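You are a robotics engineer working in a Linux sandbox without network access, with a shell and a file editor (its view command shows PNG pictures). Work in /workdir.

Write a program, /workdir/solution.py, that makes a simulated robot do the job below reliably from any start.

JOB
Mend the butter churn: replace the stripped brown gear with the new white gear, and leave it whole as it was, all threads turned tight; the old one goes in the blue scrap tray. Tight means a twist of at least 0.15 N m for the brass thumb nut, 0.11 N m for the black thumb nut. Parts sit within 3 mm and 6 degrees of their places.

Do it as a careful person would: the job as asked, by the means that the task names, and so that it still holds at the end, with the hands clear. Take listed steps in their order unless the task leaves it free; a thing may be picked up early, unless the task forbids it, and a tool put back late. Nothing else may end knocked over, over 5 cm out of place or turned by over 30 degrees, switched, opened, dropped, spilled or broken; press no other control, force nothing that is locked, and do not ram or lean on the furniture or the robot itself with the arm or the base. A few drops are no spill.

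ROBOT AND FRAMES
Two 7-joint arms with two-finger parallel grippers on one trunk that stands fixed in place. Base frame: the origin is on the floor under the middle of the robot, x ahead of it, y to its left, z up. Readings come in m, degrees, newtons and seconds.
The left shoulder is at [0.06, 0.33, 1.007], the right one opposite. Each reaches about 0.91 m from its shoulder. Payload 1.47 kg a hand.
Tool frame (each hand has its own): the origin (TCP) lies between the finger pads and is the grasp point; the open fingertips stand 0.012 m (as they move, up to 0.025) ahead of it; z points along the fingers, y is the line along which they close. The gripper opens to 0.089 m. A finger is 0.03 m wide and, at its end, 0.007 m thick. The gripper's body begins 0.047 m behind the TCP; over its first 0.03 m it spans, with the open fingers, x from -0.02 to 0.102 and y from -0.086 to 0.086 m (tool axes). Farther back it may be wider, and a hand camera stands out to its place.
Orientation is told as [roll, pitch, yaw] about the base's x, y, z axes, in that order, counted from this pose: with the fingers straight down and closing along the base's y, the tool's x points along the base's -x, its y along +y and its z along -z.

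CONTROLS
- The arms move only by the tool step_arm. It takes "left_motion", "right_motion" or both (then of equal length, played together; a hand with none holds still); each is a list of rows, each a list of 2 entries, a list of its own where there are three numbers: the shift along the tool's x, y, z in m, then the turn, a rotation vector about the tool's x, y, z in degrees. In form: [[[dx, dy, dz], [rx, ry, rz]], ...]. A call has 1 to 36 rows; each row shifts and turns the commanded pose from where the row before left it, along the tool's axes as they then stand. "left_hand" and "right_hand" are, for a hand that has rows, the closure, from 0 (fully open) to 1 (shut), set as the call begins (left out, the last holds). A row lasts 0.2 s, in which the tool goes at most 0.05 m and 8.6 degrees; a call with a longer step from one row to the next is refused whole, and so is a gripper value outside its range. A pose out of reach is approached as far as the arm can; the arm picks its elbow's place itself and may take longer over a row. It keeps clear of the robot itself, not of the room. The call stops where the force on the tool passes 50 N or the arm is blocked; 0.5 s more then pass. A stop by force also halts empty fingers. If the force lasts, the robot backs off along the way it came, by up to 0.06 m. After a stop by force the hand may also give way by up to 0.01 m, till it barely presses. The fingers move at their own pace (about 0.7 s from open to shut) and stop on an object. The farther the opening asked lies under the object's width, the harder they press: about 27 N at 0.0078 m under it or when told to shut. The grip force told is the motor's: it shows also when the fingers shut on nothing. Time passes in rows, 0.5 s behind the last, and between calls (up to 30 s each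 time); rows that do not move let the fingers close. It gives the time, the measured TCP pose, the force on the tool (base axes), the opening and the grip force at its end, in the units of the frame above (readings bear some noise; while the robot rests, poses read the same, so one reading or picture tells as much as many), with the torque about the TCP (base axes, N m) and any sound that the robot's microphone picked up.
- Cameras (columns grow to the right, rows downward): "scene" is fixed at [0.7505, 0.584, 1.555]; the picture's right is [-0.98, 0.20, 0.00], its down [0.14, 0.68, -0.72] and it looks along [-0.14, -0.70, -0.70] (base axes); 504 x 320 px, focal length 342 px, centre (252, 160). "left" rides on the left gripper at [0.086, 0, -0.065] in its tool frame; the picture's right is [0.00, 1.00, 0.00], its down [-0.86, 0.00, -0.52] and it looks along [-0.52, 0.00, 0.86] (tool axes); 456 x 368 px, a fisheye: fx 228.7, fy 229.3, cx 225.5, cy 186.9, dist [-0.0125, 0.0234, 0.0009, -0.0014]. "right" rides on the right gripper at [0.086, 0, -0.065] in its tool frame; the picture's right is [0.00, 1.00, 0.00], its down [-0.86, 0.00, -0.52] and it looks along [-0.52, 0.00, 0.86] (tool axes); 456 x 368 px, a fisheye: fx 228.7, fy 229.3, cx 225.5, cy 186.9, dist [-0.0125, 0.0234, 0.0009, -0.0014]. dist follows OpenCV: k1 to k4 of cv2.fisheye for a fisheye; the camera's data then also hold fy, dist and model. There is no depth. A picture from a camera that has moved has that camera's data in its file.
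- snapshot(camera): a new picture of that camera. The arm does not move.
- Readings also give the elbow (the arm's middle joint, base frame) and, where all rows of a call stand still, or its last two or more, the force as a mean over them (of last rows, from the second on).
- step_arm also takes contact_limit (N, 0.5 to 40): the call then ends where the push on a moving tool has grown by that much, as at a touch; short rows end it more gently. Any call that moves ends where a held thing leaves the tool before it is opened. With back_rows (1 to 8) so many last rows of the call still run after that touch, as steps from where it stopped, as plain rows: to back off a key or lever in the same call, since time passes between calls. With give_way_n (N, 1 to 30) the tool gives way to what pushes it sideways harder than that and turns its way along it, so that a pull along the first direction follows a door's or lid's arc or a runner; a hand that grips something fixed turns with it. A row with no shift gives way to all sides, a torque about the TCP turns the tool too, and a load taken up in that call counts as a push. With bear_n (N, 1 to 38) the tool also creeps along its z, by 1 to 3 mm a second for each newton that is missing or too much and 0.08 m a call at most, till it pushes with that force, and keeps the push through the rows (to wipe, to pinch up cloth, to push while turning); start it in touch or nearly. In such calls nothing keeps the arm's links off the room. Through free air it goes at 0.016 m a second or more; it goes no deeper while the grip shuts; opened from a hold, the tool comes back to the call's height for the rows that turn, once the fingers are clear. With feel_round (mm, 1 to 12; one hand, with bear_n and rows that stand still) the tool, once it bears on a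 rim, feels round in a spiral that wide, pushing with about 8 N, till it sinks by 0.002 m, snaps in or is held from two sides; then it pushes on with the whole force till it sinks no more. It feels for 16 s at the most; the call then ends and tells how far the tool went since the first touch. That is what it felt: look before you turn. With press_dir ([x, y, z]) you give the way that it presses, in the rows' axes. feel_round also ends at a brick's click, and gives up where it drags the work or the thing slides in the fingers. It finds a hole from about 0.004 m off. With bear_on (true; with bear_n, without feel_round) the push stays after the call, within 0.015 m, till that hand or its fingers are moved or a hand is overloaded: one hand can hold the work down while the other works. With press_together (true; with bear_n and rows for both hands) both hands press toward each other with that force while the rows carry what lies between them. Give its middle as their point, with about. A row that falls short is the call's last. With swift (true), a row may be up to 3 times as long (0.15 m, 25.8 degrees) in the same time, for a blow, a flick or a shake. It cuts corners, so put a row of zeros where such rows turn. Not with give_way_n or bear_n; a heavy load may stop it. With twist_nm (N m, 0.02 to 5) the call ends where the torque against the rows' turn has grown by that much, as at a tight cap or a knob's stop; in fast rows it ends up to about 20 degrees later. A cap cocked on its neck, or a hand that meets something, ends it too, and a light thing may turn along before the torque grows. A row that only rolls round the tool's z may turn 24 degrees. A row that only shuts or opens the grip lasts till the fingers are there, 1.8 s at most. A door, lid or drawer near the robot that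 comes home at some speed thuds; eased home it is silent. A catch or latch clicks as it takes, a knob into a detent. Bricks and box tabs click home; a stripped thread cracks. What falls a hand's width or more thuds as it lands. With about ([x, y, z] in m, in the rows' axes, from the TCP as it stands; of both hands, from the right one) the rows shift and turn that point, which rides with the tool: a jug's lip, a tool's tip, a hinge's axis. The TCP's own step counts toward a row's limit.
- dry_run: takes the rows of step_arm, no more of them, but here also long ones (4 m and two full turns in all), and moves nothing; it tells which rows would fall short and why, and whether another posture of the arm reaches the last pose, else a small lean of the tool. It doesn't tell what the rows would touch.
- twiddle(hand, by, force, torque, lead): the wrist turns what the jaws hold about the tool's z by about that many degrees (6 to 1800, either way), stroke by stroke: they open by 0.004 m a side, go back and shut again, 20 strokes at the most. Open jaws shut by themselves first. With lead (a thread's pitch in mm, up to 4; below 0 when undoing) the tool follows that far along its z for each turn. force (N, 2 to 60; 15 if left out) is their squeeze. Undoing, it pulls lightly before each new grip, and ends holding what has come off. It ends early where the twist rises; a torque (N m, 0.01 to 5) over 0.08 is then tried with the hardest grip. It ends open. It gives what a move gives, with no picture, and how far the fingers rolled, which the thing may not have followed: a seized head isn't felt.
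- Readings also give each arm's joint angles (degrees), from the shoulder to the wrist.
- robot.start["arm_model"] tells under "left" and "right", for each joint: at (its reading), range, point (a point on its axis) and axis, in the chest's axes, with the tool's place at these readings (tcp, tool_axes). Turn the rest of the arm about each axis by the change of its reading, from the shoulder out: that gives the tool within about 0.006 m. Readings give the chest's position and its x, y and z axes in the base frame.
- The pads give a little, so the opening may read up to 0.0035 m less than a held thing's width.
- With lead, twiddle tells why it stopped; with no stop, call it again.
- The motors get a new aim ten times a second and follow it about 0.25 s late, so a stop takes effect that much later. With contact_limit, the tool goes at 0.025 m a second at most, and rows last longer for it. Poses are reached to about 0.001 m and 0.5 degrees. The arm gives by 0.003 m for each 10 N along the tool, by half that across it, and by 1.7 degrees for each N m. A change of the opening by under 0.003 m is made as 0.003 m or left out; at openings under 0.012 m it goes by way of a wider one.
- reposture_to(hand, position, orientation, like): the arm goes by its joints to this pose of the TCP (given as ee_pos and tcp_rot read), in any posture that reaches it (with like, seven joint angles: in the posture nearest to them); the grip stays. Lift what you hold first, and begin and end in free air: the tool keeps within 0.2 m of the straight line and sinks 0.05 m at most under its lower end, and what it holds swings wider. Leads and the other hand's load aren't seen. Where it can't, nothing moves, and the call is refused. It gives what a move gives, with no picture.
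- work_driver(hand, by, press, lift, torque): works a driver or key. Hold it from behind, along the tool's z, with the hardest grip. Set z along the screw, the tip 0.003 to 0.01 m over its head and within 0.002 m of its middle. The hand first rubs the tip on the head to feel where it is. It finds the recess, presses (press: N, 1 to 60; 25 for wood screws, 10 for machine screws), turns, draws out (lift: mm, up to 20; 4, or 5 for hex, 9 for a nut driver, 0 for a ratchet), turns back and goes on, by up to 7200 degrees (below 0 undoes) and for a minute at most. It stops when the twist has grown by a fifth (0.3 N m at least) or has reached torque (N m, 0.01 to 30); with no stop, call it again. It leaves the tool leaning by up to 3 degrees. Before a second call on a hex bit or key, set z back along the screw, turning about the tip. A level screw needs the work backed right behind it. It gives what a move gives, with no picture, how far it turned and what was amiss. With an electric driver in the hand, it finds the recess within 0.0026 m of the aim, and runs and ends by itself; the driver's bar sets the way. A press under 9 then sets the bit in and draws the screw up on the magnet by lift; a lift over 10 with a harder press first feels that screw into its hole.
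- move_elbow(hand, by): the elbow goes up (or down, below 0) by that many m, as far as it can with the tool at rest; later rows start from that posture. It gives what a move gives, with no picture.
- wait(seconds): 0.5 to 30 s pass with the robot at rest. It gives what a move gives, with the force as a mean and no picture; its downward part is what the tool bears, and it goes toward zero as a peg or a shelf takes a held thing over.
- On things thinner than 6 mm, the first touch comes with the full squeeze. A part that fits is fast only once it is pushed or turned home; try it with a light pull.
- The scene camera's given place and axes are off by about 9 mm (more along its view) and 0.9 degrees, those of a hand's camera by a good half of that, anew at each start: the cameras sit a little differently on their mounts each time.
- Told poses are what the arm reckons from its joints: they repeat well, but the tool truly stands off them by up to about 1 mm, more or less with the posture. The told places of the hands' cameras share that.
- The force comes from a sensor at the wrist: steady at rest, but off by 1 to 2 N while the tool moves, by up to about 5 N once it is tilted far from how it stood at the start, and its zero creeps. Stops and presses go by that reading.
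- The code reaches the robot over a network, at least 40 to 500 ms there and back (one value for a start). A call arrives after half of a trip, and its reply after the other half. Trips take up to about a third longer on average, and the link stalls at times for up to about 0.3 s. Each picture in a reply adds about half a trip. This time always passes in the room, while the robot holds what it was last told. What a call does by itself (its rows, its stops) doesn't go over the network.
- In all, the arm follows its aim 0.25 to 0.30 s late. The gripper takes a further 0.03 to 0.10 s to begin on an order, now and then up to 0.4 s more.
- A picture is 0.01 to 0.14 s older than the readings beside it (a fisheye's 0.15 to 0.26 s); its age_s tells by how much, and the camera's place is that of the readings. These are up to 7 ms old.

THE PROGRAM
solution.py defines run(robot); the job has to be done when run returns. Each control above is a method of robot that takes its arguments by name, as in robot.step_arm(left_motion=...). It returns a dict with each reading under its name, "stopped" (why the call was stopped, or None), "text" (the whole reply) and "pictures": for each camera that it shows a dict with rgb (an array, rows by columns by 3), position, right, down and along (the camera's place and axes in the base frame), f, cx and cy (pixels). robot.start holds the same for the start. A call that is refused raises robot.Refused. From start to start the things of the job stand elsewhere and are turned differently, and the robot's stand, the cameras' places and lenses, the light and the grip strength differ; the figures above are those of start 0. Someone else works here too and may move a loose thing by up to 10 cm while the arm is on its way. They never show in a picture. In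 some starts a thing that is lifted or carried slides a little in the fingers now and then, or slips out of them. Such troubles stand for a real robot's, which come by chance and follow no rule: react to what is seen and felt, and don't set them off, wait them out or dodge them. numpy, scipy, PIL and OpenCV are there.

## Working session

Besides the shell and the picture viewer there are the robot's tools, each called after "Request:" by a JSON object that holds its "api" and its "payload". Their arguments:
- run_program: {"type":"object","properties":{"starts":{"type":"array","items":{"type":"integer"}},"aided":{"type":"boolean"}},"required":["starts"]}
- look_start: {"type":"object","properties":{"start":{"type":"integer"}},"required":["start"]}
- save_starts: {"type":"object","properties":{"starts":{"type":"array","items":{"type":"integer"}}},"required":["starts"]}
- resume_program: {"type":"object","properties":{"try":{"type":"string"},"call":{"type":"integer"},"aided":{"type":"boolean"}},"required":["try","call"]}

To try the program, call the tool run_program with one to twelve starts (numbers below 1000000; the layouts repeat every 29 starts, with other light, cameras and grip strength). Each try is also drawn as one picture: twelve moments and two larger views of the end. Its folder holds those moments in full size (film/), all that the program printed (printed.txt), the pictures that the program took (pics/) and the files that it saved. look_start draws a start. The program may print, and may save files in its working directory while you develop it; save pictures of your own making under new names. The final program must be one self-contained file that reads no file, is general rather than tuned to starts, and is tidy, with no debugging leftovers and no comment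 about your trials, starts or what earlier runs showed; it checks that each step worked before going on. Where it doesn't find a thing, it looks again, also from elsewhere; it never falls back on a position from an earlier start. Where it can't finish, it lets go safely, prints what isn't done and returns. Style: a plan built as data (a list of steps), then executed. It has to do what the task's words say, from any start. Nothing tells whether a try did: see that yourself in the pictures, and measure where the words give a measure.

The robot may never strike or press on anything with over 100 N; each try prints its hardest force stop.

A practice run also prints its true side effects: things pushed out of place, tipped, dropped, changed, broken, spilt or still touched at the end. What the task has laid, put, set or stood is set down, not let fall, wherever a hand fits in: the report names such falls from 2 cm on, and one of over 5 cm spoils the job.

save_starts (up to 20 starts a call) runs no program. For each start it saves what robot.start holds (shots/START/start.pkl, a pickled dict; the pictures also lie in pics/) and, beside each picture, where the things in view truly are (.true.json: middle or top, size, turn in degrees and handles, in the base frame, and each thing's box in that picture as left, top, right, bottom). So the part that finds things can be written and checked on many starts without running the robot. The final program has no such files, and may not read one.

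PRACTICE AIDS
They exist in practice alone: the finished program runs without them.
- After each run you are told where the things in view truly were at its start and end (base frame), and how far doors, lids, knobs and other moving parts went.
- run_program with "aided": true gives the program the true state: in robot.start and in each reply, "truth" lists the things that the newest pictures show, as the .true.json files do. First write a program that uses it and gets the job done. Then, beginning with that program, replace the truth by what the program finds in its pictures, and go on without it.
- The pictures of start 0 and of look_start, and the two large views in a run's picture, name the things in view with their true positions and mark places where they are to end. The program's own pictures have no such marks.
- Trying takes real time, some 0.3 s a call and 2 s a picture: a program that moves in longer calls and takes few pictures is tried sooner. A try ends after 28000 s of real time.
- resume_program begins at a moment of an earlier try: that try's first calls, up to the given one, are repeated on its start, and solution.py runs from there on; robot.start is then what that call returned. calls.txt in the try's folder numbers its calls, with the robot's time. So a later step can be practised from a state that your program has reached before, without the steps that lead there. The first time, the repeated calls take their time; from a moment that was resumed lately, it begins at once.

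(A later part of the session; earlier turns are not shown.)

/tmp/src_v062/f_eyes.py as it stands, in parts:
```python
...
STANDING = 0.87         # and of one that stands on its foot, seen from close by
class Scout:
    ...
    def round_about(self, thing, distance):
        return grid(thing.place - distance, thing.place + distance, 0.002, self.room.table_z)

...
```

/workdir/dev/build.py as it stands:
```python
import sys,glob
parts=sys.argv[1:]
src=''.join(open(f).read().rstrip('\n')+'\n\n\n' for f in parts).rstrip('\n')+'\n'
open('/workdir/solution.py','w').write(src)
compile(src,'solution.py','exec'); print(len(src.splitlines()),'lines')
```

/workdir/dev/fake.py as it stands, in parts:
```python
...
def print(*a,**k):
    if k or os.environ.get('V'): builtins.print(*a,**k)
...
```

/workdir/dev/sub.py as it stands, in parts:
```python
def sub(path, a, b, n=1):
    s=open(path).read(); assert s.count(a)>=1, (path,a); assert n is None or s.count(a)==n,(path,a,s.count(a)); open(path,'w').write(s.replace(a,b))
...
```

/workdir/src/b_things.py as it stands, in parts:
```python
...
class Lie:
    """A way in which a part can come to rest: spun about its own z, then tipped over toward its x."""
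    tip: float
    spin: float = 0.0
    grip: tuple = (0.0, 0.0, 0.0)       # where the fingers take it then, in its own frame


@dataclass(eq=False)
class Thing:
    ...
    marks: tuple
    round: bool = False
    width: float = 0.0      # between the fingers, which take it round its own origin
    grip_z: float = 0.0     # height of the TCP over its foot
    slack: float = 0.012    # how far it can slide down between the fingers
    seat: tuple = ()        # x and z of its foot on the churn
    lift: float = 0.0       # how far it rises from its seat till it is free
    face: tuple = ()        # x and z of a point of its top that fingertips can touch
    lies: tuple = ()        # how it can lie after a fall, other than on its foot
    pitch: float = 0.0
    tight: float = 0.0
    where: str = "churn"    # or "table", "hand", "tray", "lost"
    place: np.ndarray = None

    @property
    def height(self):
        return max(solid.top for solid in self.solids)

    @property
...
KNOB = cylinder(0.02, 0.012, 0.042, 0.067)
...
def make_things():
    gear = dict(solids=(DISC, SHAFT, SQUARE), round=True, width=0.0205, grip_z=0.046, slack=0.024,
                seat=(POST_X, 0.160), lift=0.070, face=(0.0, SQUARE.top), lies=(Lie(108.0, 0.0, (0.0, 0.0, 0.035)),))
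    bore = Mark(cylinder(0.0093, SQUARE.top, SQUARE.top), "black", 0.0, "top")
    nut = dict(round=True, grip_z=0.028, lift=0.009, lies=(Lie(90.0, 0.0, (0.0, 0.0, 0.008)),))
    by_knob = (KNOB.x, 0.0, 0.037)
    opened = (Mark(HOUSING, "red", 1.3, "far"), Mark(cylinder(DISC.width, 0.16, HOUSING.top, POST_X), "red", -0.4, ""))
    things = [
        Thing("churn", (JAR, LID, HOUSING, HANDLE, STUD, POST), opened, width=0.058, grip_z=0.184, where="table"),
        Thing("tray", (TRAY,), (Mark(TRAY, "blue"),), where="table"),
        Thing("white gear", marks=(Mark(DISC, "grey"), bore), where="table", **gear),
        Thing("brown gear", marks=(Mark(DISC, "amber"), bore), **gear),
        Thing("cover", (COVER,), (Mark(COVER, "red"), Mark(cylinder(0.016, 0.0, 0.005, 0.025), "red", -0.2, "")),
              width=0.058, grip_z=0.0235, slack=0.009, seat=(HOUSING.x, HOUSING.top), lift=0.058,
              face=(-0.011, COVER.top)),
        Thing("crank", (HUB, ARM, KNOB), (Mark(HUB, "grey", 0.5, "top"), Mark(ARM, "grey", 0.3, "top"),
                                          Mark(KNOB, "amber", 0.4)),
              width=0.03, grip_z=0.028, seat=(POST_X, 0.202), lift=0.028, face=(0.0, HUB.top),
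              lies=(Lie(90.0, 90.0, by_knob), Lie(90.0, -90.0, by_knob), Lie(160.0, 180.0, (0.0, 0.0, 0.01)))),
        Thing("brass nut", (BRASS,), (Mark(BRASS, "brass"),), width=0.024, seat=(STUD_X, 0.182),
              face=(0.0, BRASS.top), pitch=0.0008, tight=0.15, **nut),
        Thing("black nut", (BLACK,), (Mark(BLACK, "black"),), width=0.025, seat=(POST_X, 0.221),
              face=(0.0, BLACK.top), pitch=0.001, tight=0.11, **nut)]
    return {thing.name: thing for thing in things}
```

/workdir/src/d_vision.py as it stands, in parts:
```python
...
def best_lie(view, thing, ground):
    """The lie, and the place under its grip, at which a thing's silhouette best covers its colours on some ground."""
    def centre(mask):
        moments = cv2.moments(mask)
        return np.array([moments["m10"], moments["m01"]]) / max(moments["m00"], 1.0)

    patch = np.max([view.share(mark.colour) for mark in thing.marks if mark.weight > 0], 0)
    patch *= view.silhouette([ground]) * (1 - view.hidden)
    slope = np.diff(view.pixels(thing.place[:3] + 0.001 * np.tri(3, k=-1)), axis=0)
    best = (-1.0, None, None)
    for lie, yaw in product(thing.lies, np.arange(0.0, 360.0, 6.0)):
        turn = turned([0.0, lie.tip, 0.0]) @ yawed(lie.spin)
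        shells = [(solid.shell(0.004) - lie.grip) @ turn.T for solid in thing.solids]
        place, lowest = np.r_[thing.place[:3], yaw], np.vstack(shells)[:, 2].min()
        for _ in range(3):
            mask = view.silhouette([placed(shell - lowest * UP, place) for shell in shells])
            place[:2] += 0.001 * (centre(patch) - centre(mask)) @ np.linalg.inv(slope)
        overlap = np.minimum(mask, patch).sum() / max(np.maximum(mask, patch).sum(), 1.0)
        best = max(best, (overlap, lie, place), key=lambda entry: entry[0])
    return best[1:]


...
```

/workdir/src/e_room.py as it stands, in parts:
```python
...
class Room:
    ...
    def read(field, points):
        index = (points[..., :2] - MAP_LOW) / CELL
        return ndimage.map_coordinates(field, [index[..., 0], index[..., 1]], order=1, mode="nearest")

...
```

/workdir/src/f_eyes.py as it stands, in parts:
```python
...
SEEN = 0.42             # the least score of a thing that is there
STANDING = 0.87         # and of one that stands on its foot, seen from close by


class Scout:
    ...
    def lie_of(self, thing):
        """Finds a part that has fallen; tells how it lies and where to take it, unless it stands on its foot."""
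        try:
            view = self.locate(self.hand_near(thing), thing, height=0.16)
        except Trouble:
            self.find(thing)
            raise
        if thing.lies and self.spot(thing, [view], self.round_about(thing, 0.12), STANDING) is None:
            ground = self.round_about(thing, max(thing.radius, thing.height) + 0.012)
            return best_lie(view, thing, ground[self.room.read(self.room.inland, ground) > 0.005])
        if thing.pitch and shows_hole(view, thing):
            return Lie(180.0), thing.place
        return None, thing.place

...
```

```bash
cd /workdir && cat /tmp/v.py; echo ------; cat dev/lies.py; echo -----; cat dev/logtail.py; echo ----; cat dev/resume2.py; echo ---; cat /tmp/res.py | cut -c1-300; echo; cat runs/065_start348/trace.txt | tail -60 | cut -c1-220
```

```text
exec(open('/workdir/dev/env.py').read())
L=pickle.load(open('/workdir/runs/065_start348/log.pkl','rb'))['log']
ims=[cv2.resize(np.ascontiguousarray(L[k]['pic']['rgb'][:260,60:420,::-1]),None,fx=1.5,fy=1.5,interpolation=cv2.INTER_CUBIC) for k in (1,2,3,4,5,7)]
sheet(ims,width=1700)
------
exec(open('/workdir/dev/env.py').read())
d=pickle.load(open('runs/%s/log.pkl'%sys.argv[1],'rb'))
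ims=[]
for e in d['log']:
    if 'lie_of' not in e['who']: continue
    t=tr(e,sys.argv[2]); print(e['n'],t)
    if not t: continue
    k=int(sys.argv[3]) if len(sys.argv)>3 else 40
    v=View(e['pic'],e['mount']); c=v.pixels(np.array(t['centre'])).astype(int)
    ims.append(cv2.resize(np.ascontiguousarray(e['pic']['rgb'][max(c[1]-k,0):c[1]+k,max(c[0]-k,0):c[0]+k,::-1]),None,fx=160/k,fy=160/k,interpolation=cv2.INTER_CUBIC))
sheet(ims)
-----
# ---- development only: logging
import pickle, sys, time, traceback, builtins, copy
_LOG, _TXT = [], open("trace.txt", "w")
_say = builtins.print
def print(*a):
    _TXT.write(" ".join(map(str, a)) + "\n"); _TXT.flush()
    if str(a[0]).startswith(("Trouble", "Not done", "The churn", "!")): _say(*a)
np.set_printoptions(precision=4, suppress=True, linewidth=220)
_NAMES = {"white gear": "new white gear", "brown gear": "stripped brown gear", "cover": "gear cover", "crank": "churn crank", "brass nut": "brass thumb nut", "black nut": "black thumb nut", "tray": "blue scrap tray", "churn": "butter churn"}
_JOB = []
class _Spy:
    def __init__(self, robot): self._r, self.start, self.Refused, self.n, self.t = robot, robot.start, robot.Refused, _N0, 0
    def __getattr__(self, name):
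        def call(**k):
            r = getattr(self._r, name)(**k); self.n += 1
            side = k.get("hand") or ("left" if "left_motion" in k else "right")
            who = [f.name for f in traceback.extract_stack()[:-1] if f.filename.endswith("solution.py") and not f.name.startswith(("_", "<", "run", "play"))]
            if "time" in r:
                self.t = r["time"]; g = lambda n: np.array(r.get(f"{side}_{n}", []))
                opts = {a: b for a, b in k.items() if "motion" not in a and a not in ("like", "position", "orientation")}
                rows = len(k.get(side + "_motion", []))
                extra = [l for l in r["text"].split("\n") if "sound" in l or "heard" in l]
                print(f"#{self.n} t{self.t:.0f} {side[0]} {'>'.join(who[-3:])} {rows}r {opts} p{g('ee_pos')} r{g('tcp_rot')} F{g('force')} T{g('ft_torque')} w{g('gripper_width')} j3 {g('joint angles')[2]}", (r["stopped"] or "")[:70], *extra)
            else:
                job = _JOB[0]; hand = getattr(job, k["camera"])
                _LOG.append(dict(n=self.n, who=who, side=hand.side, pic=r["pictures"][hand.side], truth=r.get("truth") or [], pose=hand.pose, opening=hand.opening, mount=hand.mount.copy(), held=hand.held and hand.held.name, hold=copy.copy(hand.hold), free=free_view(hand), table_z=job.room.table_z,
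                                 things={n: (t.where, copy.copy(t.place)) for n, t in job.things.items()}))
                print(f"#{self.n} snap {len(_LOG) - 1} {'>'.join(who[-4:])}", *[f"[{t['name'].split()[-2][:5]}{t['name'].split()[-1][:1]} {t['centre']} {t.get('yaw', 0):.0f} {t.get('tilt')}]".replace(", ", " ") for t in _LOG[-1]["truth"] if "centre" in t and t['name'] in _NAMES.values()])
            return r
        return call
_note = Scout.note
def _noting(self, thing, place):
    if place is not thing.place: print("   note", thing.name, place)
    return _note(self, thing, place)
Scout.note = _noting
_search, _fit = search, fit
def search(*a, **k):
    r = _search(*a, **k); print("   search", round(float(r[0]), 2), r[1]); return r
def fit(*a, **k):
    r = _fit(*a, **k); print("   fit", round(r[1], 2), r[0], a[0][0].mount if (k.get("seen") or len(a) > 5) else ""); return r
_init = Scout.__init__
def _initing(self, robot): _JOB.append(self); _init(self, robot)
Scout.__init__ = _initing
_run = run
def run(robot):
    spy = _Spy(robot)
    try:
        _run(spy)
    finally:
        job = _JOB[0]
        pickle.dump(dict(log=_LOG, start={k: v for k, v in robot.start.items() if k != "pictures"}), open("log.pkl", "wb"))
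# checkpoints at the start of each step
_CKPT = {}
def _state(job):
    def hand(h): return {k: (v.name if isinstance(v, Thing) else None if isinstance(v, Grip) else copy.deepcopy(v)) for k, v in vars(h).items() if k not in ("robot", "reply")} | {"reply": {k: v for k, v in h.reply.items() if k not in ("pictures", "truth", "arm_model")}}
    simple = lambda o: {k: copy.deepcopy(v) for k, v in vars(o).items() if isinstance(v, (int, float, bool, np.ndarray, np.floating, type(None)))}
    return dict(job=simple(job), room=simple(job.room), things={n: {"where": t.where, **simple(t)} for n, t in job.things.items()}, left=hand(job.left), right=hand(job.right))
def _wrapped(i, step):
    def _f(job, *a):
        _CKPT.setdefault(i, (job.robot.n, _state(job))); pickle.dump(_CKPT, open("ckpt.pkl", "wb"))
        print(f"== step {i} {step.__name__} {a}")
        return getattr(Job, step.__name__)(job, *a)
    return _f
PLAN = [(t, _wrapped(i, s), *a) for i, (t, s, *a) in enumerate(PLAN)]
_N0 = 0
def attempt(job, title, step, *arguments):
    try:
        step(job, *arguments)
        return True
    except Exception as trouble:
        print(f"Trouble at '{title}': {trouble}")
        if not isinstance(trouble, Trouble): print("! " + traceback.format_exc()[-700:])
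        return False
def _telling(cls, name, show=lambda a, r: r):
    f = getattr(cls, name)
    def _g(self, *a, **k):
        r = f(self, *a, **k); print("  ", name, show(a, r)); return r
    _g.__name__ = name
    setattr(cls, name, _g)
_telling(Job, "feel_top", lambda a, r: (a[0].name, round(1000 * r, 1)))
_telling(Job, "tighten", lambda a, r: (a[0].name, "idle", a[1], r))
_telling(Hand, "set_elbow", lambda a, r: round(r, 3))
_telling(Scout, "in_place")
_telling(Scout, "lie_of")
----
"""usage: resume2.py RUNDIR STEP CALL THING X Y [LAST]: like resume.py, for a moment at which THING has been lost at X, Y"""
import sys, subprocess
run, step, call, thing, x, y = sys.argv[1:7]
subprocess.run(["python3", "/workdir/dev/resume.py", run, step, *sys.argv[7:]], capture_output=True)
open("/tmp/res.py", "a").write(f'''
_N0 = {call}
_init3 = Scout.__init__
def _losing(self, robot):
    _init3(self, robot)
    for h in (self.left, self.right):
        h.reply = robot.start; h.held, h.load = None, NO_LOAD
        h.aim = h.rest.copy(); p = h.pose; h.aim[3] = h.outward(p); h.aim = h.pose
    t = self.things["{thing}"]; t.where, t.place = "lost", np.array([{x}, {y}, 0.9, 0.0])
Scout.__init__ = _losing
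''')
---

import base64, zlib
_S, _START = pickle.loads(zlib.decompress(base64.b64decode("eJzsnQd8VUXz9xMIJQhYQASkizRpUqSeuUiRjoBUBZGOoUuRogih9xZAQIqIhV6kIyBNuoQAgjQpSi+CSYAngO/97n3v/7nc56ZAEhLC/D6flXjuOXt2Z37nzNmZ2d3+PpO+8vYy+Dwgz6jEfp1bBPBHipafNO/Uvln3Hp90ChiVrlOPjl16F2zWsvMnrQt27NGh+8fNP/mkee+AUUm7tWzeofknARMDRiUx59j/bdW9d5fW
_N0 = 354
PLAN = PLAN[13:99]
_init2 = Scout.__init__
def _resuming(self, robot):
    robot.start = {**_S["left"]["reply"], **_S["right"]["reply"], **robot.start, **_START}
    _init2(self, robot)
    vars(self).update(_S["job"]); vars(self.room).update(_S["room"])
    for n, s in _S["things"].items():
        for k in ("where", "place"): setattr(self.things[n], k, s[k])
    for side in ("left", "right"):
        h = getattr(self, side); vars(h).update(_S[side]); h.held = h.held and self.things[h.held]
Scout.__init__ = _resuming

_N0 = 393
_init3 = Scout.__init__
def _losing(self, robot):
    _init3(self, robot)
    for h in (self.left, self.right):
        h.reply = robot.start; h.held, h.load = None, NO_LOAD
        h.aim = h.rest.copy(); p = h.pose; h.aim[3] = h.outward(p); h.aim = h.pose
    t = self.things["crank"]; t.where, t.place = "lost", np.array([0.70, -0.46, 0.9, 0.0])
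Scout.__init__ = _losing

#745 snap 34 retrieve>lie_of>locate>snap [buttec [0.627 -0.188 0.855] -107 0] [whiteg [0.608 -0.249 0.93] -17 0] [gearc [0.616 -0.225 0.917] -107 180] [churnc [0.763 -0.497 0.751] -10 160] [thumbn [0.627 -0.189 0.929] -1
   search 0.64 [  0.7292  -0.4915   0.7413 352.5   ]
   fit 0.58 [  0.7285  -0.4901   0.7413 349.1107] 
   note crank [  0.7285  -0.4901   0.7413 349.1107]
   search 0.65 [  0.7305  -0.4921   0.7413 352.5   ]
   lie_of (Lie(tip=160.0, spin=180.0, grip=(0.0, 0.0, 0.01)), array([  0.7325,  -0.4905,   0.7413, 348.    ]))
   set_elbow 0.066
#746 t1671 r go>travel>move 5r {'right_hand': 0.3693693693693695} p[ 0.7327 -0.4908  0.8195] r[  0.2  -0.1 168. ] F[-0.3  1.2  0.2] T[-0.18 -0.04  0.01] w0.056 j3 -28.1 
#747 t1674 r tip_back>come_down>move 12r {'contact_limit': 5} p[ 0.7322 -0.4903  0.7693] r[  0.2  -0.1 168. ] F[-0.3  1.2  0. ] T[-0.19 -0.05  0.  ] w0.056 j3 -26.7 
#748 t1676 r retrieve>tip_back>grip 1r {'right_hand': 1.0} p[ 0.7322 -0.4902  0.7695] r[  0.2  -0.1 168. ] F[-0.3  1.4  0.3] T[-0.19 -0.06  0.01] w0.03 j3 -26.6 
#749 t1677 r tip_back>carry_off>move 4r {} p[ 0.7325 -0.4903  0.8091] r[  0.2  -0.2 168. ] F[-0.6  1.1 -1.2] T[-0.15 -0.07  0.  ] w0.03 j3 -27.1 
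   set_elbow 0.013
#750 t1681 r go>travel>move 10r {} p[ 0.7145 -0.4902  0.8157] r[  0.2  59.9 170. ] F[ 0.1  1.2 -1.1] T[-0.07 -0.05 -0.11] w0.03 j3 54.9 
#751 t1685 r put>feel>move 17r {'contact_limit': 3} p[ 0.7147 -0.4898  0.7662] r[  0.2  59.9 170.1] F[0.3 1.5 0.1] T[-0.09 -0.05 -0.14] w0.03 j3 51.3 stopped in row 15 (right hand): the force on the tool changed by as mu
#752 t1686 r put>release>grip 1r {'right_hand': 0.3693693693693695} p[ 0.7147 -0.4898  0.7661] r[  0.2  59.9 170.1] F[-0.2  1.4 -0.6] T[-0.08 -0.09 -0.13] w0.056 j3 51.3 
#753 t1687 r put>release>move 2r {} p[ 0.6759 -0.4822  0.7891] r[  0.2  60.  170.1] F[-0.1  1.2 -0.3] T[-0.06 -0.06 -0.11] w0.056 j3 53.2 
#754 t1689 r travel>set_elbow>reposture 0r {'hand': 'right'} p[ 0.6757 -0.4832  0.788 ] r[  0.   60.  169.8] F[ 0.1  1.2 -0.5] T[-0.07 -0.07 -0.11] w0.056 j3 36.8 
   set_elbow 0.038
#755 t1692 r go>travel>move 11r {} p[ 0.6815 -0.4777  0.8574] r[ -0.1  -0.1 166.1] F[0.  1.2 0.2] T[-0.18 -0.01  0.  ] w0.056 j3 -26.5 
#756 snap 35 retrieve>lie_of>locate>snap [buttec [0.627 -0.188 0.855] -107 0] [whiteg [0.608 -0.249 0.93] -17 0] [gearc [0.616 -0.225 0.917] -107 180] [churnc [0.763 -0.499 0.751] -12 160] [thumbn [0.627 -0.189 0.929] -1
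   search 0.64 [  0.731   -0.4901   0.7413 345.    ]
   fit 0.56 [  0.7289  -0.4917   0.7413 347.4729] 
   note crank [  0.7289  -0.4917   0.7413 347.4729]
   search 0.63 [  0.7309  -0.4917   0.7413 345.    ]
   lie_of (Lie(tip=160.0, spin=180.0, grip=(0.0, 0.0, 0.01)), array([  0.733 ,  -0.4931,   0.7413, 348.    ]))
   set_elbow 0.061
#757 t1694 r go>travel>move 5r {'right_hand': 0.3693693693693695} p[ 0.7332 -0.493   0.8192] r[ -0.1   0.  167.8] F[-0.3  1.1  0.2] T[-0.17 -0.05  0.  ] w0.056 j3 -23.3 
#758 t1698 r tip_back>come_down>move 11r {'contact_limit': 5} p[ 0.7325 -0.4931  0.769 ] r[ -0.1   0.  167.8] F[-0.4  1.2  0.2] T[-0.19 -0.06  0.  ] w0.056 j3 -22.1 
#759 t1699 r retrieve>tip_back>grip 1r {'right_hand': 1.0} p[ 0.7326 -0.4932  0.7693] r[  0.    0.  167.8] F[-0.5  1.2  0.1] T[-0.17 -0.03  0.  ] w0.03 j3 -22.1 
#760 t1701 r tip_back>carry_off>move 4r {} p[ 0.733  -0.4929  0.8093] r[  0.    0.  167.8] F[-0.2  1.4 -0.6] T[-0.21 -0.01  0.  ] w0.03 j3 -22.5 
   set_elbow 0.032
#761 t1705 r go>travel>move 10r {} p[ 0.7141 -0.4899  0.8151] r[  0.   59.8 170.1] F[ 0.   1.4 -1. ] T[-0.08 -0.06 -0.13] w0.03 j3 46.2 
#762 t1708 r put>feel>move 17r {'contact_limit': 3} p[ 0.7149 -0.4902  0.7663] r[  0.2  60.  170.2] F[-0.2  1.3  0. ] T[-0.08 -0.03 -0.1 ] w0.03 j3 43.2 stopped in row 15 (right hand): the force on the tool changed by as
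#763 t1710 r put>release>grip 1r {'right_hand': 0.3693693693693695} p[ 0.7149 -0.4902  0.7663] r[  0.2  60.  170.1] F[-0.2  1.3 -0.4] T[-0.07 -0.08 -0.11] w0.056 j3 43.2 
#764 t1711 r put>release>move 2r {} p[ 0.6759 -0.4835  0.7889] r[  0.1  60.  170.1] F[ 0.2  1.  -0.6] T[-0.05 -0.07 -0.09] w0.056 j3 45.0 
   set_elbow 0.022
#765 t1714 r go>travel>move 11r {} p[ 0.6812 -0.4776  0.8577] r[  0.1   0.  166.3] F[-0.2  0.9  0. ] T[-0.14 -0.04  0.  ] w0.056 j3 -31.6 
#766 snap 36 retrieve>lie_of>locate>snap [buttec [0.627 -0.188 0.855] -107 0] [whiteg [0.608 -0.249 0.93] -17 0] [gearc [0.616 -0.225 0.917] -107 180] [churnc [0.763 -0.5 0.751] -13 160] [thumbn [0.627 -0.189 0.929] -166
   search 0.68 [  0.7312  -0.4921   0.7413 345.    ]
   fit 0.65 [  0.7294  -0.4914   0.7413 346.1532] 
   note crank [  0.7294  -0.4914   0.7413 346.1532]
   search 0.69 [  0.7314  -0.4914   0.7413 345.    ]
   lie_of (Lie(tip=160.0, spin=180.0, grip=(0.0, 0.0, 0.01)), array([  0.7327,  -0.4936,   0.7413, 348.    ]))
   set_elbow 0.063
#767 t1717 r go>travel>move 5r {'right_hand': 0.3693693693693695} p[ 0.7328 -0.4939  0.8195] r[  0.1   0.1 167.9] F[-0.2  0.9  0.5] T[-0.14 -0.04  0.  ] w0.056 j3 -27.7 
#768 t1720 r tip_back>come_down>move 12r {'contact_limit': 5} p[ 0.7322 -0.4934  0.7698] r[  0.1   0.  167.9] F[-0.4  1.1  0.2] T[-0.17 -0.06  0.01] w0.056 j3 -26.3 
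#769 t1721 r retrieve>tip_back>grip 1r {'right_hand': 1.0} p[ 0.7323 -0.4934  0.7693] r[  0.1   0.1 168.3] F[-0.4  0.9  0.2] T[-0.15 -0.03  0.01] w0.03 j3 -26.2 
#770 t1723 r tip_back>carry_off>move 4r {} p[ 0.7323 -0.4941  0.8092] r[  0.1   0.  168.3] F[-0.2  0.9 -0.6] T[-0.13 -0.01 -0.01] w0.03 j3 -28.7 
#771 t1725 r travel>set_elbow>reposture 0r {'hand': 'right'} p[ 0.7326 -0.4937  0.8096] r[  0.1   0.1 168.3] F[-0.2  0.9 -0.6] T[-0.14 -0.01  0.  ] w0.03 j3 -24.5 
   set_elbow 0.026
#772 t1728 r go>travel>move 10r {} p[ 0.7147 -0.49    0.816 ] r[  0.3  60.1 170.1] F[ 0.1  1.3 -0.9] T[-0.08 -0.04 -0.13] w0.03 j3 45.7 
#773 t1731 r put>feel>move 17r {'contact_limit': 3} p[ 0.7151 -0.4902  0.768 ] r[  0.3  60.1 170.1] F[ 0.2  0.9 -0.2] T[-0.06 -0.06 -0.09] w0.03 j3 42.7 stopped in row 15 (right hand): the force on the tool changed by as
#774 t1733 r put>release>grip 1r {'right_hand': 0.3693693693693695} p[ 0.7151 -0.4902  0.768 ] r[  0.3  60.1 170.1] F[-0.1  0.9 -0.4] T[-0.05 -0.08 -0.07] w0.056 j3 42.8 
#775 t1734 r put>release>move 2r {} p[ 0.6756 -0.4829  0.7906] r[  0.2  60.1 170. ] F[-0.5  0.8 -0.2] T[-0.04 -0.08 -0.05] w0.056 j3 44.6 
Trouble at 'fit the crank': the crank can't be stood up
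   set_elbow 0.138
#776 t1735 l go>travel>move 3r {} p[0.3904 0.2806 1.1275] r[  0.1   0.1 179.9] F[ 0.9  0.5 -0.5] T[-0.08  0.15 -0.01] w0.046 j3 14.0 
   set_elbow 0.023
#777 t1740 r go>travel>move 16r {} p[ 0.3892 -0.2803  1.1272] r[   0.    -0.1 -179.9] F[-0.4  1.   0.3] T[-0.15 -0.06  0.  ] w0.056 j3 -10.6 
Not done: fit the crank; screw on the black nut; stand the churn where it stood; point the crank as it was; take the hands away
```

```bash
cd /workdir && cat > /tmp/sc.py <<'E'
import glob,re,collections,numpy as np
S=collections.defaultdict(list)
for f in sorted(glob.glob('/workdir/runs/0[3-6]*/trace.txt')):
    L=open(f).read().split('\n')
    for i,l in enumerate(L):
        if ' snap ' in l and 'pick>locate>snap' in l:
            blk=L[i+1:i+5]
            s=[b for b in blk if b.startswith('   search')]; n=[b for b in blk if b.startswith('   note')]; ft=[b for b in blk if b.startswith('   fit')]
            if s and n and ft:
                S[' '.join(n[0].split('[')[0].split()[1:])].append((float(s[0].split()[1]),float(ft[0].split()[1]),f.split('/')[-2]))
for k,v in S.items():
    a=np.array([x[:2] for x in v]); print(k,len(v),'score',np.quantile(a[:,0],[0,.02,.05,.1,.25,.5,1]).round(2),'share',np.quantile(a[:,1],[0,.02,.1,.5]).round(2), sorted(v)[:5])
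print()
F=collections.defaultdict(list)
for f in sorted(glob.glob('/workdir/runs/0[3-6]*/trace.txt')):
    L=open(f).read().split('\n')
    for i,l in enumerate(L):
        if l.startswith('   lie_of'):
            blk=L[i-5:i]
            sn=[j for j in range(i-1,max(i-9,0),-1) if ' snap ' in L[j]]
            if not sn: continue
            blk=L[sn[0]:i]
            s=[b for b in blk if b.startswith('   search')]; n=[b for b in blk if b.startswith('   note')]; ft=[b for b in blk if b.startswith('   fit')]
            if not(n and s and ft): continue
            name=' '.join(n[0].split('[')[0].split()[1:])
            key={'crank':'churnc','white gear':'whiteg','brown gear':'browng','cover':'gearc'}.get(name)
            m=re.findall(r'\[%s \[[^\]]*\] (-?\d+) (\d+)'%(key or 'thumbn'),L[sn[0]])
            F[name].append((float(s[-1].split()[1]),float(ft[0].split()[1]),l.split('lie_of')[1][2:16],[x[1] for x in m],f.split('/')[-2]))
for k,v in F.items():
    print(k)
    seen=set()
    for x in sorted(v):
        key=(x[0],x[2],x[4])
        if key in seen: continue
        seen.add(key); print('  ',*x)
E
python3 /tmp/sc.py
```

```text
brown gear 93 score [0.6  0.83 0.9  0.91 0.92 0.93 0.97] share [0.44 0.47 0.51 0.59] [(0.6, 0.6, '061_start1035'), (0.61, 0.73, '052_start146'), (0.87, 0.53, '033_start76'), (0.87, 0.63, '048_start133'), (0.9, 0.67, '059_start332')]
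white gear 160 score [0.45 0.81 0.88 0.94 0.96 0.97 1.  ] share [0.38 0.42 0.5  0.6 ] [(0.45, 0.63, '054_start1009'), (0.75, 0.51, '054_start1010'), (0.75, 0.56, '052_start146'), (0.8, 0.52, '061_start1035'), (0.87, 0.54, '056_start201')]
cover 89 score [0.76 0.89 0.92 0.93 0.94 0.94 0.96] share [0.61 0.89 1.   1.  ] [(0.76, 0.65, '059_start320'), (0.81, 0.61, '061_start1028'), (0.92, 0.99, '031_start70'), (0.92, 1.0, '050_start131'), (0.92, 1.0, '064_start1039')]
brass nut 73 score [0.84 0.85 0.88 0.92 0.96 0.96 0.99] share [0.6  0.62 0.72 0.95] [(0.84, 0.9, '052_start148'), (0.85, 0.97, '052_start146'), (0.86, 0.82, '054_start1000'), (0.88, 0.82, '037_start84'), (0.88, 1.0, '048_start126')]
crank 80 score [0.95 0.95 0.95 0.96 0.99 1.01 1.08] share [0.7  0.72 0.77 0.81] [(0.95, 0.8, '063_start1039'), (0.95, 0.81, '031_start71'), (0.95, 0.83, '052_start148'), (0.95, 0.84, '063_start347'), (0.95, 0.85, '032_start72')]
black nut 74 score [0.83 0.91 0.93 0.93 0.94 0.95 0.97] share [0.53 0.56 0.62 0.78] [(0.83, 0.81, '054_start1001'), (0.9, 0.64, '061_start1032'), (0.93, 0.57, '034_start84'), (0.93, 0.57, '034_start84'), (0.93, 0.59, '037_start84')]

cover
   0.78 0.59 None, array([  ['11'] 061_start1028
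   0.92 0.63 None, array([  ['172'] 059_start320
   0.93 1.0 None, array([  [] 054_start1007
   0.94 1.0 None, array([  [] 054_start1007
   0.94 1.0 None, array([  ['0'] 061_start1035
   0.94 1.0 None, array([  ['0'] 064_start1039
   0.95 1.0 None, array([  ['0'] 059_start342
   0.95 1.0 None, array([  ['0'] 061_start1028
   0.95 1.0 None, array([  ['180'] 064_start348
white gear
   0.49 0.29 Lie(tip=108.0, ['108'] 059_start336
   0.58 0.14 Lie(tip=108.0, ['105'] 056_start216
   0.59 0.12 Lie(tip=108.0, ['105'] 056_start216
   0.65 0.13 Lie(tip=108.0, ['108'] 059_start336
   0.97 0.56 None, array([0 [] 054_start1011
   0.98 0.62 None, array([  ['0'] 059_start336
   0.98 0.66 None, array([0 ['0'] 059_start323
   0.98 0.69 None, array([0 ['0'] 056_start204
   0.99 0.79 None, array([  ['0'] 056_start219
   0.99 0.88 None, array([  ['0'] 056_start208
brass nut
   0.96 1.0 None, array([  ['0', '0'] 056_start219
   0.98 1.0 None, array([  ['0', '0'] 056_start204
crank
   0.48 0.4 Lie(tip=160.0, ['160'] 065_start348
   0.54 0.19 Lie(tip=90.0,  ['90'] 064_start348
   0.55 0.19 Lie(tip=90.0,  ['90'] 064_start348
   0.56 0.19 Lie(tip=90.0,  ['90'] 064_start348
   0.56 0.28 Lie(tip=90.0,  ['90'] 065_start348
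   0.56 0.38 Lie(tip=160.0, ['160'] 065_start348
   0.57 0.18 Lie(tip=90.0,  ['90'] 064_start348
   0.63 0.52 Lie(tip=160.0, ['160'] 065_start348
   0.64 0.55 Lie(tip=160.0, ['160'] 065_start348
   0.65 0.54 Lie(tip=160.0, ['160'] 065_start348
   0.66 0.55 Lie(tip=160.0, ['160'] 065_start348
   0.67 0.46 Lie(tip=160.0, ['160'] 065_start348
   0.68 0.47 Lie(tip=160.0, ['160'] 065_start348
   0.69 0.65 Lie(tip=160.0, ['160'] 065_start348
   0.82 0.71 Lie(tip=160.0, ['0'] 065_start348
   0.95 0.67 None, array([  ['0'] 063_start1039
   0.96 0.7 None, array([  ['0'] 063_start1039
   0.97 0.8 None, array([  ['0'] 063_start347
   1.04 0.77 None, array([  ['0'] 063_start346
   1.06 0.78 None, array([  ['0'] 063_start346
```

```bash
cd /workdir && cat dev/sub.py && python3 - <<'E'
exec(open('dev/sub.py').read())
sub(B,'''    grip: tuple = (0.0, 0.0, 0.0)       # where the fingers take it then, in its own frame
''','''    grip: tuple = (0.0, 0.0, 0.0)       # where the fingers take it then, in its own frame
    skew: float = 0.0                   # how far askew they take it, so that it rolls over when it is stood on end
''')
sub(B,'''    lies: tuple = ()        # how it can lie after a fall, other than on its foot
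''','''    lies: tuple = ()        # how it can lie after a fall, other than on its foot
    standing: float = 0.75  # the least score that it has on its foot, seen from close by
''')
sub(B,'''lift=0.009, lies=(Lie(90.0, 0.0, (0.0, 0.0, 0.008)),))''','''lift=0.009, lies=(Lie(90.0, 0.0, (0.0, 0.0, 0.008)),), standing=0.87)''')
sub(B,'''    by_knob = (KNOB.x, 0.0, 0.037)
''','''    by_knob, by_hub = (KNOB.x, 0.0, 0.037), (0.0, 0.0, 0.01)
''')
sub(B,'Lie(160.0, 180.0, (0.0, 0.0, 0.01))','Lie(160.0, 180.0, by_hub, 23.0)')
sub(F,'''STANDING = 0.87         # and of one that stands on its foot, seen from close by
''','')
sub(F,'self.round_about(thing, 0.12), STANDING)','self.round_about(thing, 0.12), thing.standing)')
sub(D,'best = max(best, (overlap, lie, place), key','best = max(best, (overlap, lie, place + [0.0, 0.0, 0.0, lie.skew]), key')
E
grep -n "#41[0-9] \|#40[0-9] \|#42[0-9] " runs/065_start348/trace.txt | cut -c1-330
```

```text
def sub(path, a, b, n=1):
    s=open(path).read(); assert s.count(a)>=1, (path,a); assert n is None or s.count(a)==n,(path,a,s.count(a)); open(path,'w').write(s.replace(a,b))
def between(path, a, b, new):
    s=open(path).read(); i=s.index(a); k=s.index(b,i+1) if b else len(s); open(path,'w').write(s[:i]+new+s[k:])
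A,B,C,D,E,F,G,H=['/workdir/src/'+n+'.py' for n in 'a_head b_things c_hand d_vision e_room f_eyes g_job h_run'.split()]
15:#400 t928 r go>travel>move 15r {} p[ 0.6556 -0.4158  0.8176] r[ -0.1  59.8 170. ] F[-0.1  0.7 -0.5] T[ 0.    0.   -0.05] w0.0208 j3 -23.7 
16:#401 t931 r put>feel>move 17r {'contact_limit': 3} p[ 0.6564 -0.4156  0.7842] r[  0.2  59.8 170.3] F[-0.1  0.5  0.3] T[-0.04  0.   -0.02] w0.0208 j3 -22.2 stopped in row 11 (right hand): the force on the tool changed by as mu
17:#402 t932 r put>release>grip 1r {'right_hand': 0.472972972972973} p[ 0.6564 -0.4156  0.7842] r[  0.2  59.8 170.3] F[-0.3  0.4  0.1] T[ 0.   -0.01 -0.01] w0.0464 j3 -22.2 
18:#403 t934 r put>release>move 2r {} p[ 0.6171 -0.4085  0.8067] r[  0.2  59.9 170.2] F[0.2 0.4 0. ] T[ 0.    0.   -0.02] w0.0467 j3 -23.1 
20:#404 t936 r go>travel>move 11r {} p[ 0.6215 -0.4091  0.8573] r[ -0.2  -0.2 171.7] F[-0.3  0.3  0.3] T[-0.04 -0.04  0.  ] w0.0464 j3 19.5 
21:#405 snap 1 retrieve>lie_of>locate>snap [buttec [0.627 -0.188 0.855] -107 0] [whiteg [0.608 -0.249 0.93] -17 0] [gearc [0.616 -0.225 0.917] -107 180] [churnc [0.655 -0.451 0.762] 78 0] [thumbn [0.627 -0.189 0.929] -166 0] [thumbn [0.745 -0.367 0.748] 102 0] [browng [0.619 0.16 0.774] -73 0]
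26:#406 t939 r go>travel>move 5r {} p[ 0.5692 -0.4353  0.8573] r[ -0.1  -0.1 165.5] F[-0.5  0.3  0. ] T[-0.05 -0.06  0.  ] w0.0467 j3 18.2 
27:#407 snap 2 retrieve>lie_of>locate>snap [buttec [0.627 -0.188 0.855] -107 0] [whiteg [0.608 -0.249 0.93] -17 0] [gearc [0.616 -0.225 0.917] -107 180] [churnc [0.655 -0.451 0.762] 78 0] [thumbn [0.627 -0.189 0.929] -166 0] [thumbn [0.745 -0.367 0.748] 102 0] [browng [0.619 0.16 0.774] -73 0]
34:#408 t944 r go>travel>move 15r {'right_hand': 0.3693693693693695} p[ 0.6534 -0.4642  0.819 ] r[   0.   -15.2 -102. ] F[-0.7  0.5  0.3] T[-0.05 -0.08  0.03] w0.0555 j3 24.6 
35:#409 t947 r tip_back>come_down>move 11r {'contact_limit': 5} p[ 0.6499 -0.4771  0.7716] r[   0.   -15.2 -102. ] F[-0.5  0.5  0.4] T[-0.05 -0.06  0.02] w0.0555 j3 22.3 
36:#410 t948 r retrieve>tip_back>grip 1r {'right_hand': 1.0} p[ 0.6499 -0.4767  0.7717] r[  -0.1  -15.1 -102. ] F[-0.5  0.7  0.2] T[-0.08 -0.07  0.03] w0.03 j3 22.4 
37:#411 t950 r tip_back>carry_off>move 4r {} p[ 0.6498 -0.4771  0.8112] r[  -0.1  -15.1 -102. ] F[-0.5  0.5  0. ] T[-0.06 -0.05  0.02] w0.03 j3 23.6 
39:#412 t955 r go>travel>move 16r {} p[ 0.6553 -0.4746  0.8179] r[ -0.1  60.  170.1] F[-0.2  0.6 -0.5] T[-0.01 -0.01 -0.03] w0.03 j3 -38.4 
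40:#413 t958 r put>feel>move 16r {'contact_limit': 3} p[ 0.6561 -0.4741  0.768 ] r[ -0.1  60.  170. ] F[-0.1  0.3  0.1] T[-0.01 -0.05 -0.02] w0.03 j3 -34.7 stopped in row 15 (right hand): the force on the tool changed by as mu
41:#414 t959 r put>release>grip 1r {'right_hand': 0.3693693693693695} p[ 0.6552 -0.4742  0.768 ] r[ -0.1  60.  170. ] F[-0.3  0.6  0.1] T[-0.01 -0.01 -0.02] w0.056 j3 -34.8 
42:#415 t961 r put>release>move 2r {} p[ 0.6161 -0.4679  0.7905] r[ -0.1  60.  170. ] F[-0.4  0.4 -0.1] T[ 0.   -0.04  0.  ] w0.056 j3 -36.6 
44:#416 t964 r go>travel>move 11r {} p[ 0.6226 -0.4622  0.8577] r[ -0.1   0.2 166.5] F[-0.6  0.4  0.4] T[-0.05 -0.08 -0.01] w0.056 j3 45.4 
45:#417 snap 3 retrieve>lie_of>locate>snap [buttec [0.627 -0.188 0.855] -107 0] [whiteg [0.608 -0.249 0.93] -17 0] [gearc [0.616 -0.225 0.917] -107 180] [churnc [0.631 -0.467 0.751] 167 160] [thumbn [0.627 -0.189 0.929] -166 0] [thumbn [0.745 -0.367 0.748] 102 0] [browng [0.619 0.16 0.774] -73 0]
52:#418 t970 r go>travel>move 20r {'right_hand': 0.031531531531531654} p[ 0.6683 -0.4776  0.8188] r[-0.2  0.1 33.1] F[-0.5  0.4  0.3] T[-0.06 -0.07  0.  ] w0.086 j3 17.3 
53:#419 t973 r tip_back>come_down>move 11r {'contact_limit': 5} p[ 0.6677 -0.4778  0.7694] r[-0.2  0.1 33.2] F[-0.4  0.5  0.3] T[-0.08 -0.05  0.  ] w0.086 j3 15.5 
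54:#420 t974 r retrieve>tip_back>grip 1r {'right_hand': 1.0} p[ 0.6681 -0.4781  0.7694] r[ 0.1  0.1 32.9] F[-1.1  0.3  0.6] T[-0.05 -0.15  0.  ] w0.0348 j3 15.6 
55:#421 t976 r tip_back>carry_off>move 4r {} p[ 0.6677 -0.4777  0.8092] r[ 0.2  0.1 33. ] F[-0.5  0.6 -0.4] T[-0.09 -0.09  0.  ] w0.0348 j3 17.5 
57:#422 t981 r go>travel>move 20r {} p[ 0.6698 -0.4745  0.8156] r[  0.1  -0.1 170. ] F[-0.6  0.6 -0.2] T[-0.07 -0.07  0.  ] w0.0348 j3 42.8 
58:#423 t984 r put>feel>move 16r {'contact_limit': 3} p[ 0.6704 -0.4749  0.7691] r[  0.2   0.  169.9] F[-0.7  0.7  0.8] T[-0.1  -0.08  0.  ] w0.0348 j3 39.6 stopped in row 14 (right hand): the force on the tool changed by as mu
59:#424 t985 r put>release>grip 1r {'right_hand': 0.3153153153153154} p[ 0.6704 -0.4749  0.7691] r[  0.2   0.  169.9] F[-0.4  0.4  0.6] T[-0.06 -0.05  0.01] w0.0604 j3 39.6 
60:#425 t986 r put>release>move 2r {} p[ 0.6696 -0.4745  0.8142] r[  0.2   0.  169.9] F[-0.5  0.8  0.2] T[-0.12 -0.06  0.  ] w0.0604 j3 41.3 
62:#426 t988 r go>travel>move 5r {} p[ 0.6217 -0.4852  0.8573] r[ -0.1  -0.2 166.8] F[-0.6  0.5  0.4] T[-0.07 -0.09  0.  ] w0.0604 j3 46.1 
63:#427 snap 4 retrieve>lie_of>locate>snap [buttec [0.627 -0.188 0.855] -107 0] [whiteg [0.608 -0.249 0.93] -17 0] [gearc [0.616 -0.225 0.917] -107 180] [churnc [0.69 -0.506 0.751] -58 160] [thumbn [0.627 -0.189 0.929] -166 0] [thumbn [0.745 -0.367 0.748] 102 0] [browng [0.619 0.16 0.774] -73 0]
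69:#428 t991 r travel>set_elbow>reposture 0r {'hand': 'right'} p[ 0.6225 -0.4859  0.8571] r[ -0.2  -0.2 166.8] F[-0.6  0.5  0.2] T[-0.08 -0.08  0.  ] w0.0604 j3 24.0 
70:#429 t992 r travel>set_elbow>reposture 0r {'hand': 'right'} p[ 0.6222 -0.4859  0.8571] r[  0.    0.  166.4] F[-0.4  0.4  0.3] T[-0.06 -0.05 -0.01] w0.0604 j3 3.5 
```

```bash
cd /workdir && python3 dev/resume2.py 064_start348 13 416 crank 0.66 -0.47 14 && python3 dev/build.py src/*.py dev/logtail.py /tmp/res.py && tail -5 /tmp/res.py | cut -c1-200; grep -n "^PLAN = PLAN" /tmp/res.py
```

```text
1933 lines
    for h in (self.left, self.right):
        h.reply = robot.start; h.held, h.load = None, NO_LOAD
        h.aim = h.rest.copy(); p = h.pose; h.aim[3] = h.outward(p); h.aim = h.pose
    t = self.things["crank"]; t.where, t.place = "lost", np.array([0.66, -0.47, 0.9, 0.0])
Scout.__init__ = _losing
5:PLAN = PLAN[13:15]
```

Request:
{"api": "resume_program", "payload": {"try": "065_start348", "call": 416, "aided": true}}

```text
start 348: the program ran to its end; ended at 1441 s after 227 calls; force stops 0; side effects: none; picture: runs/066_start348/film.png
truly, at the start (base frame, m): butter churn middle [0.626, -0.189, 0.855], turned -106.0 degrees; new white gear middle [0.843, 0.022, 0.77], turned 73.0 degrees; gear cover middle [0.615, -0.227, 0.917], turned -106.0 degrees; churn crank middle [0.6, -0.281, 0.963], turned -106.0 degrees; brass thumb nut middle [0.626, -0.19, 0.929], turned -106.0 degrees; black thumb nut middle [0.609, -0.251, 0.969], turned -106.0 degrees; stripped brown gear middle [0.609, -0.251, 0.93], turned -106.0 degrees; churn scrap top [0.619, 0.16, 0.744], turned -95.0 degrees
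truly, at the end (base frame, m): butter churn middle [0.628, -0.188, 0.855], turned -108.0 degrees; new white gear middle [0.609, -0.249, 0.93], turned -17.0 degrees; gear cover middle [0.617, -0.225, 0.917], turned -107.0 degrees; churn crank middle [0.6, -0.279, 0.963], turned -107.0 degrees; brass thumb nut middle [0.627, -0.189, 0.929], turned -167.0 degrees; black thumb nut middle [0.608, -0.249, 0.969], turned -97.0 degrees; stripped brown gear middle [0.619, 0.16, 0.774], turned -73.0 degrees; churn scrap top [0.619, 0.16, 0.744], turned -95.0 degrees
Trouble at 'screw on the black nut': the black nut doesn't go on
The churn is mended.
```

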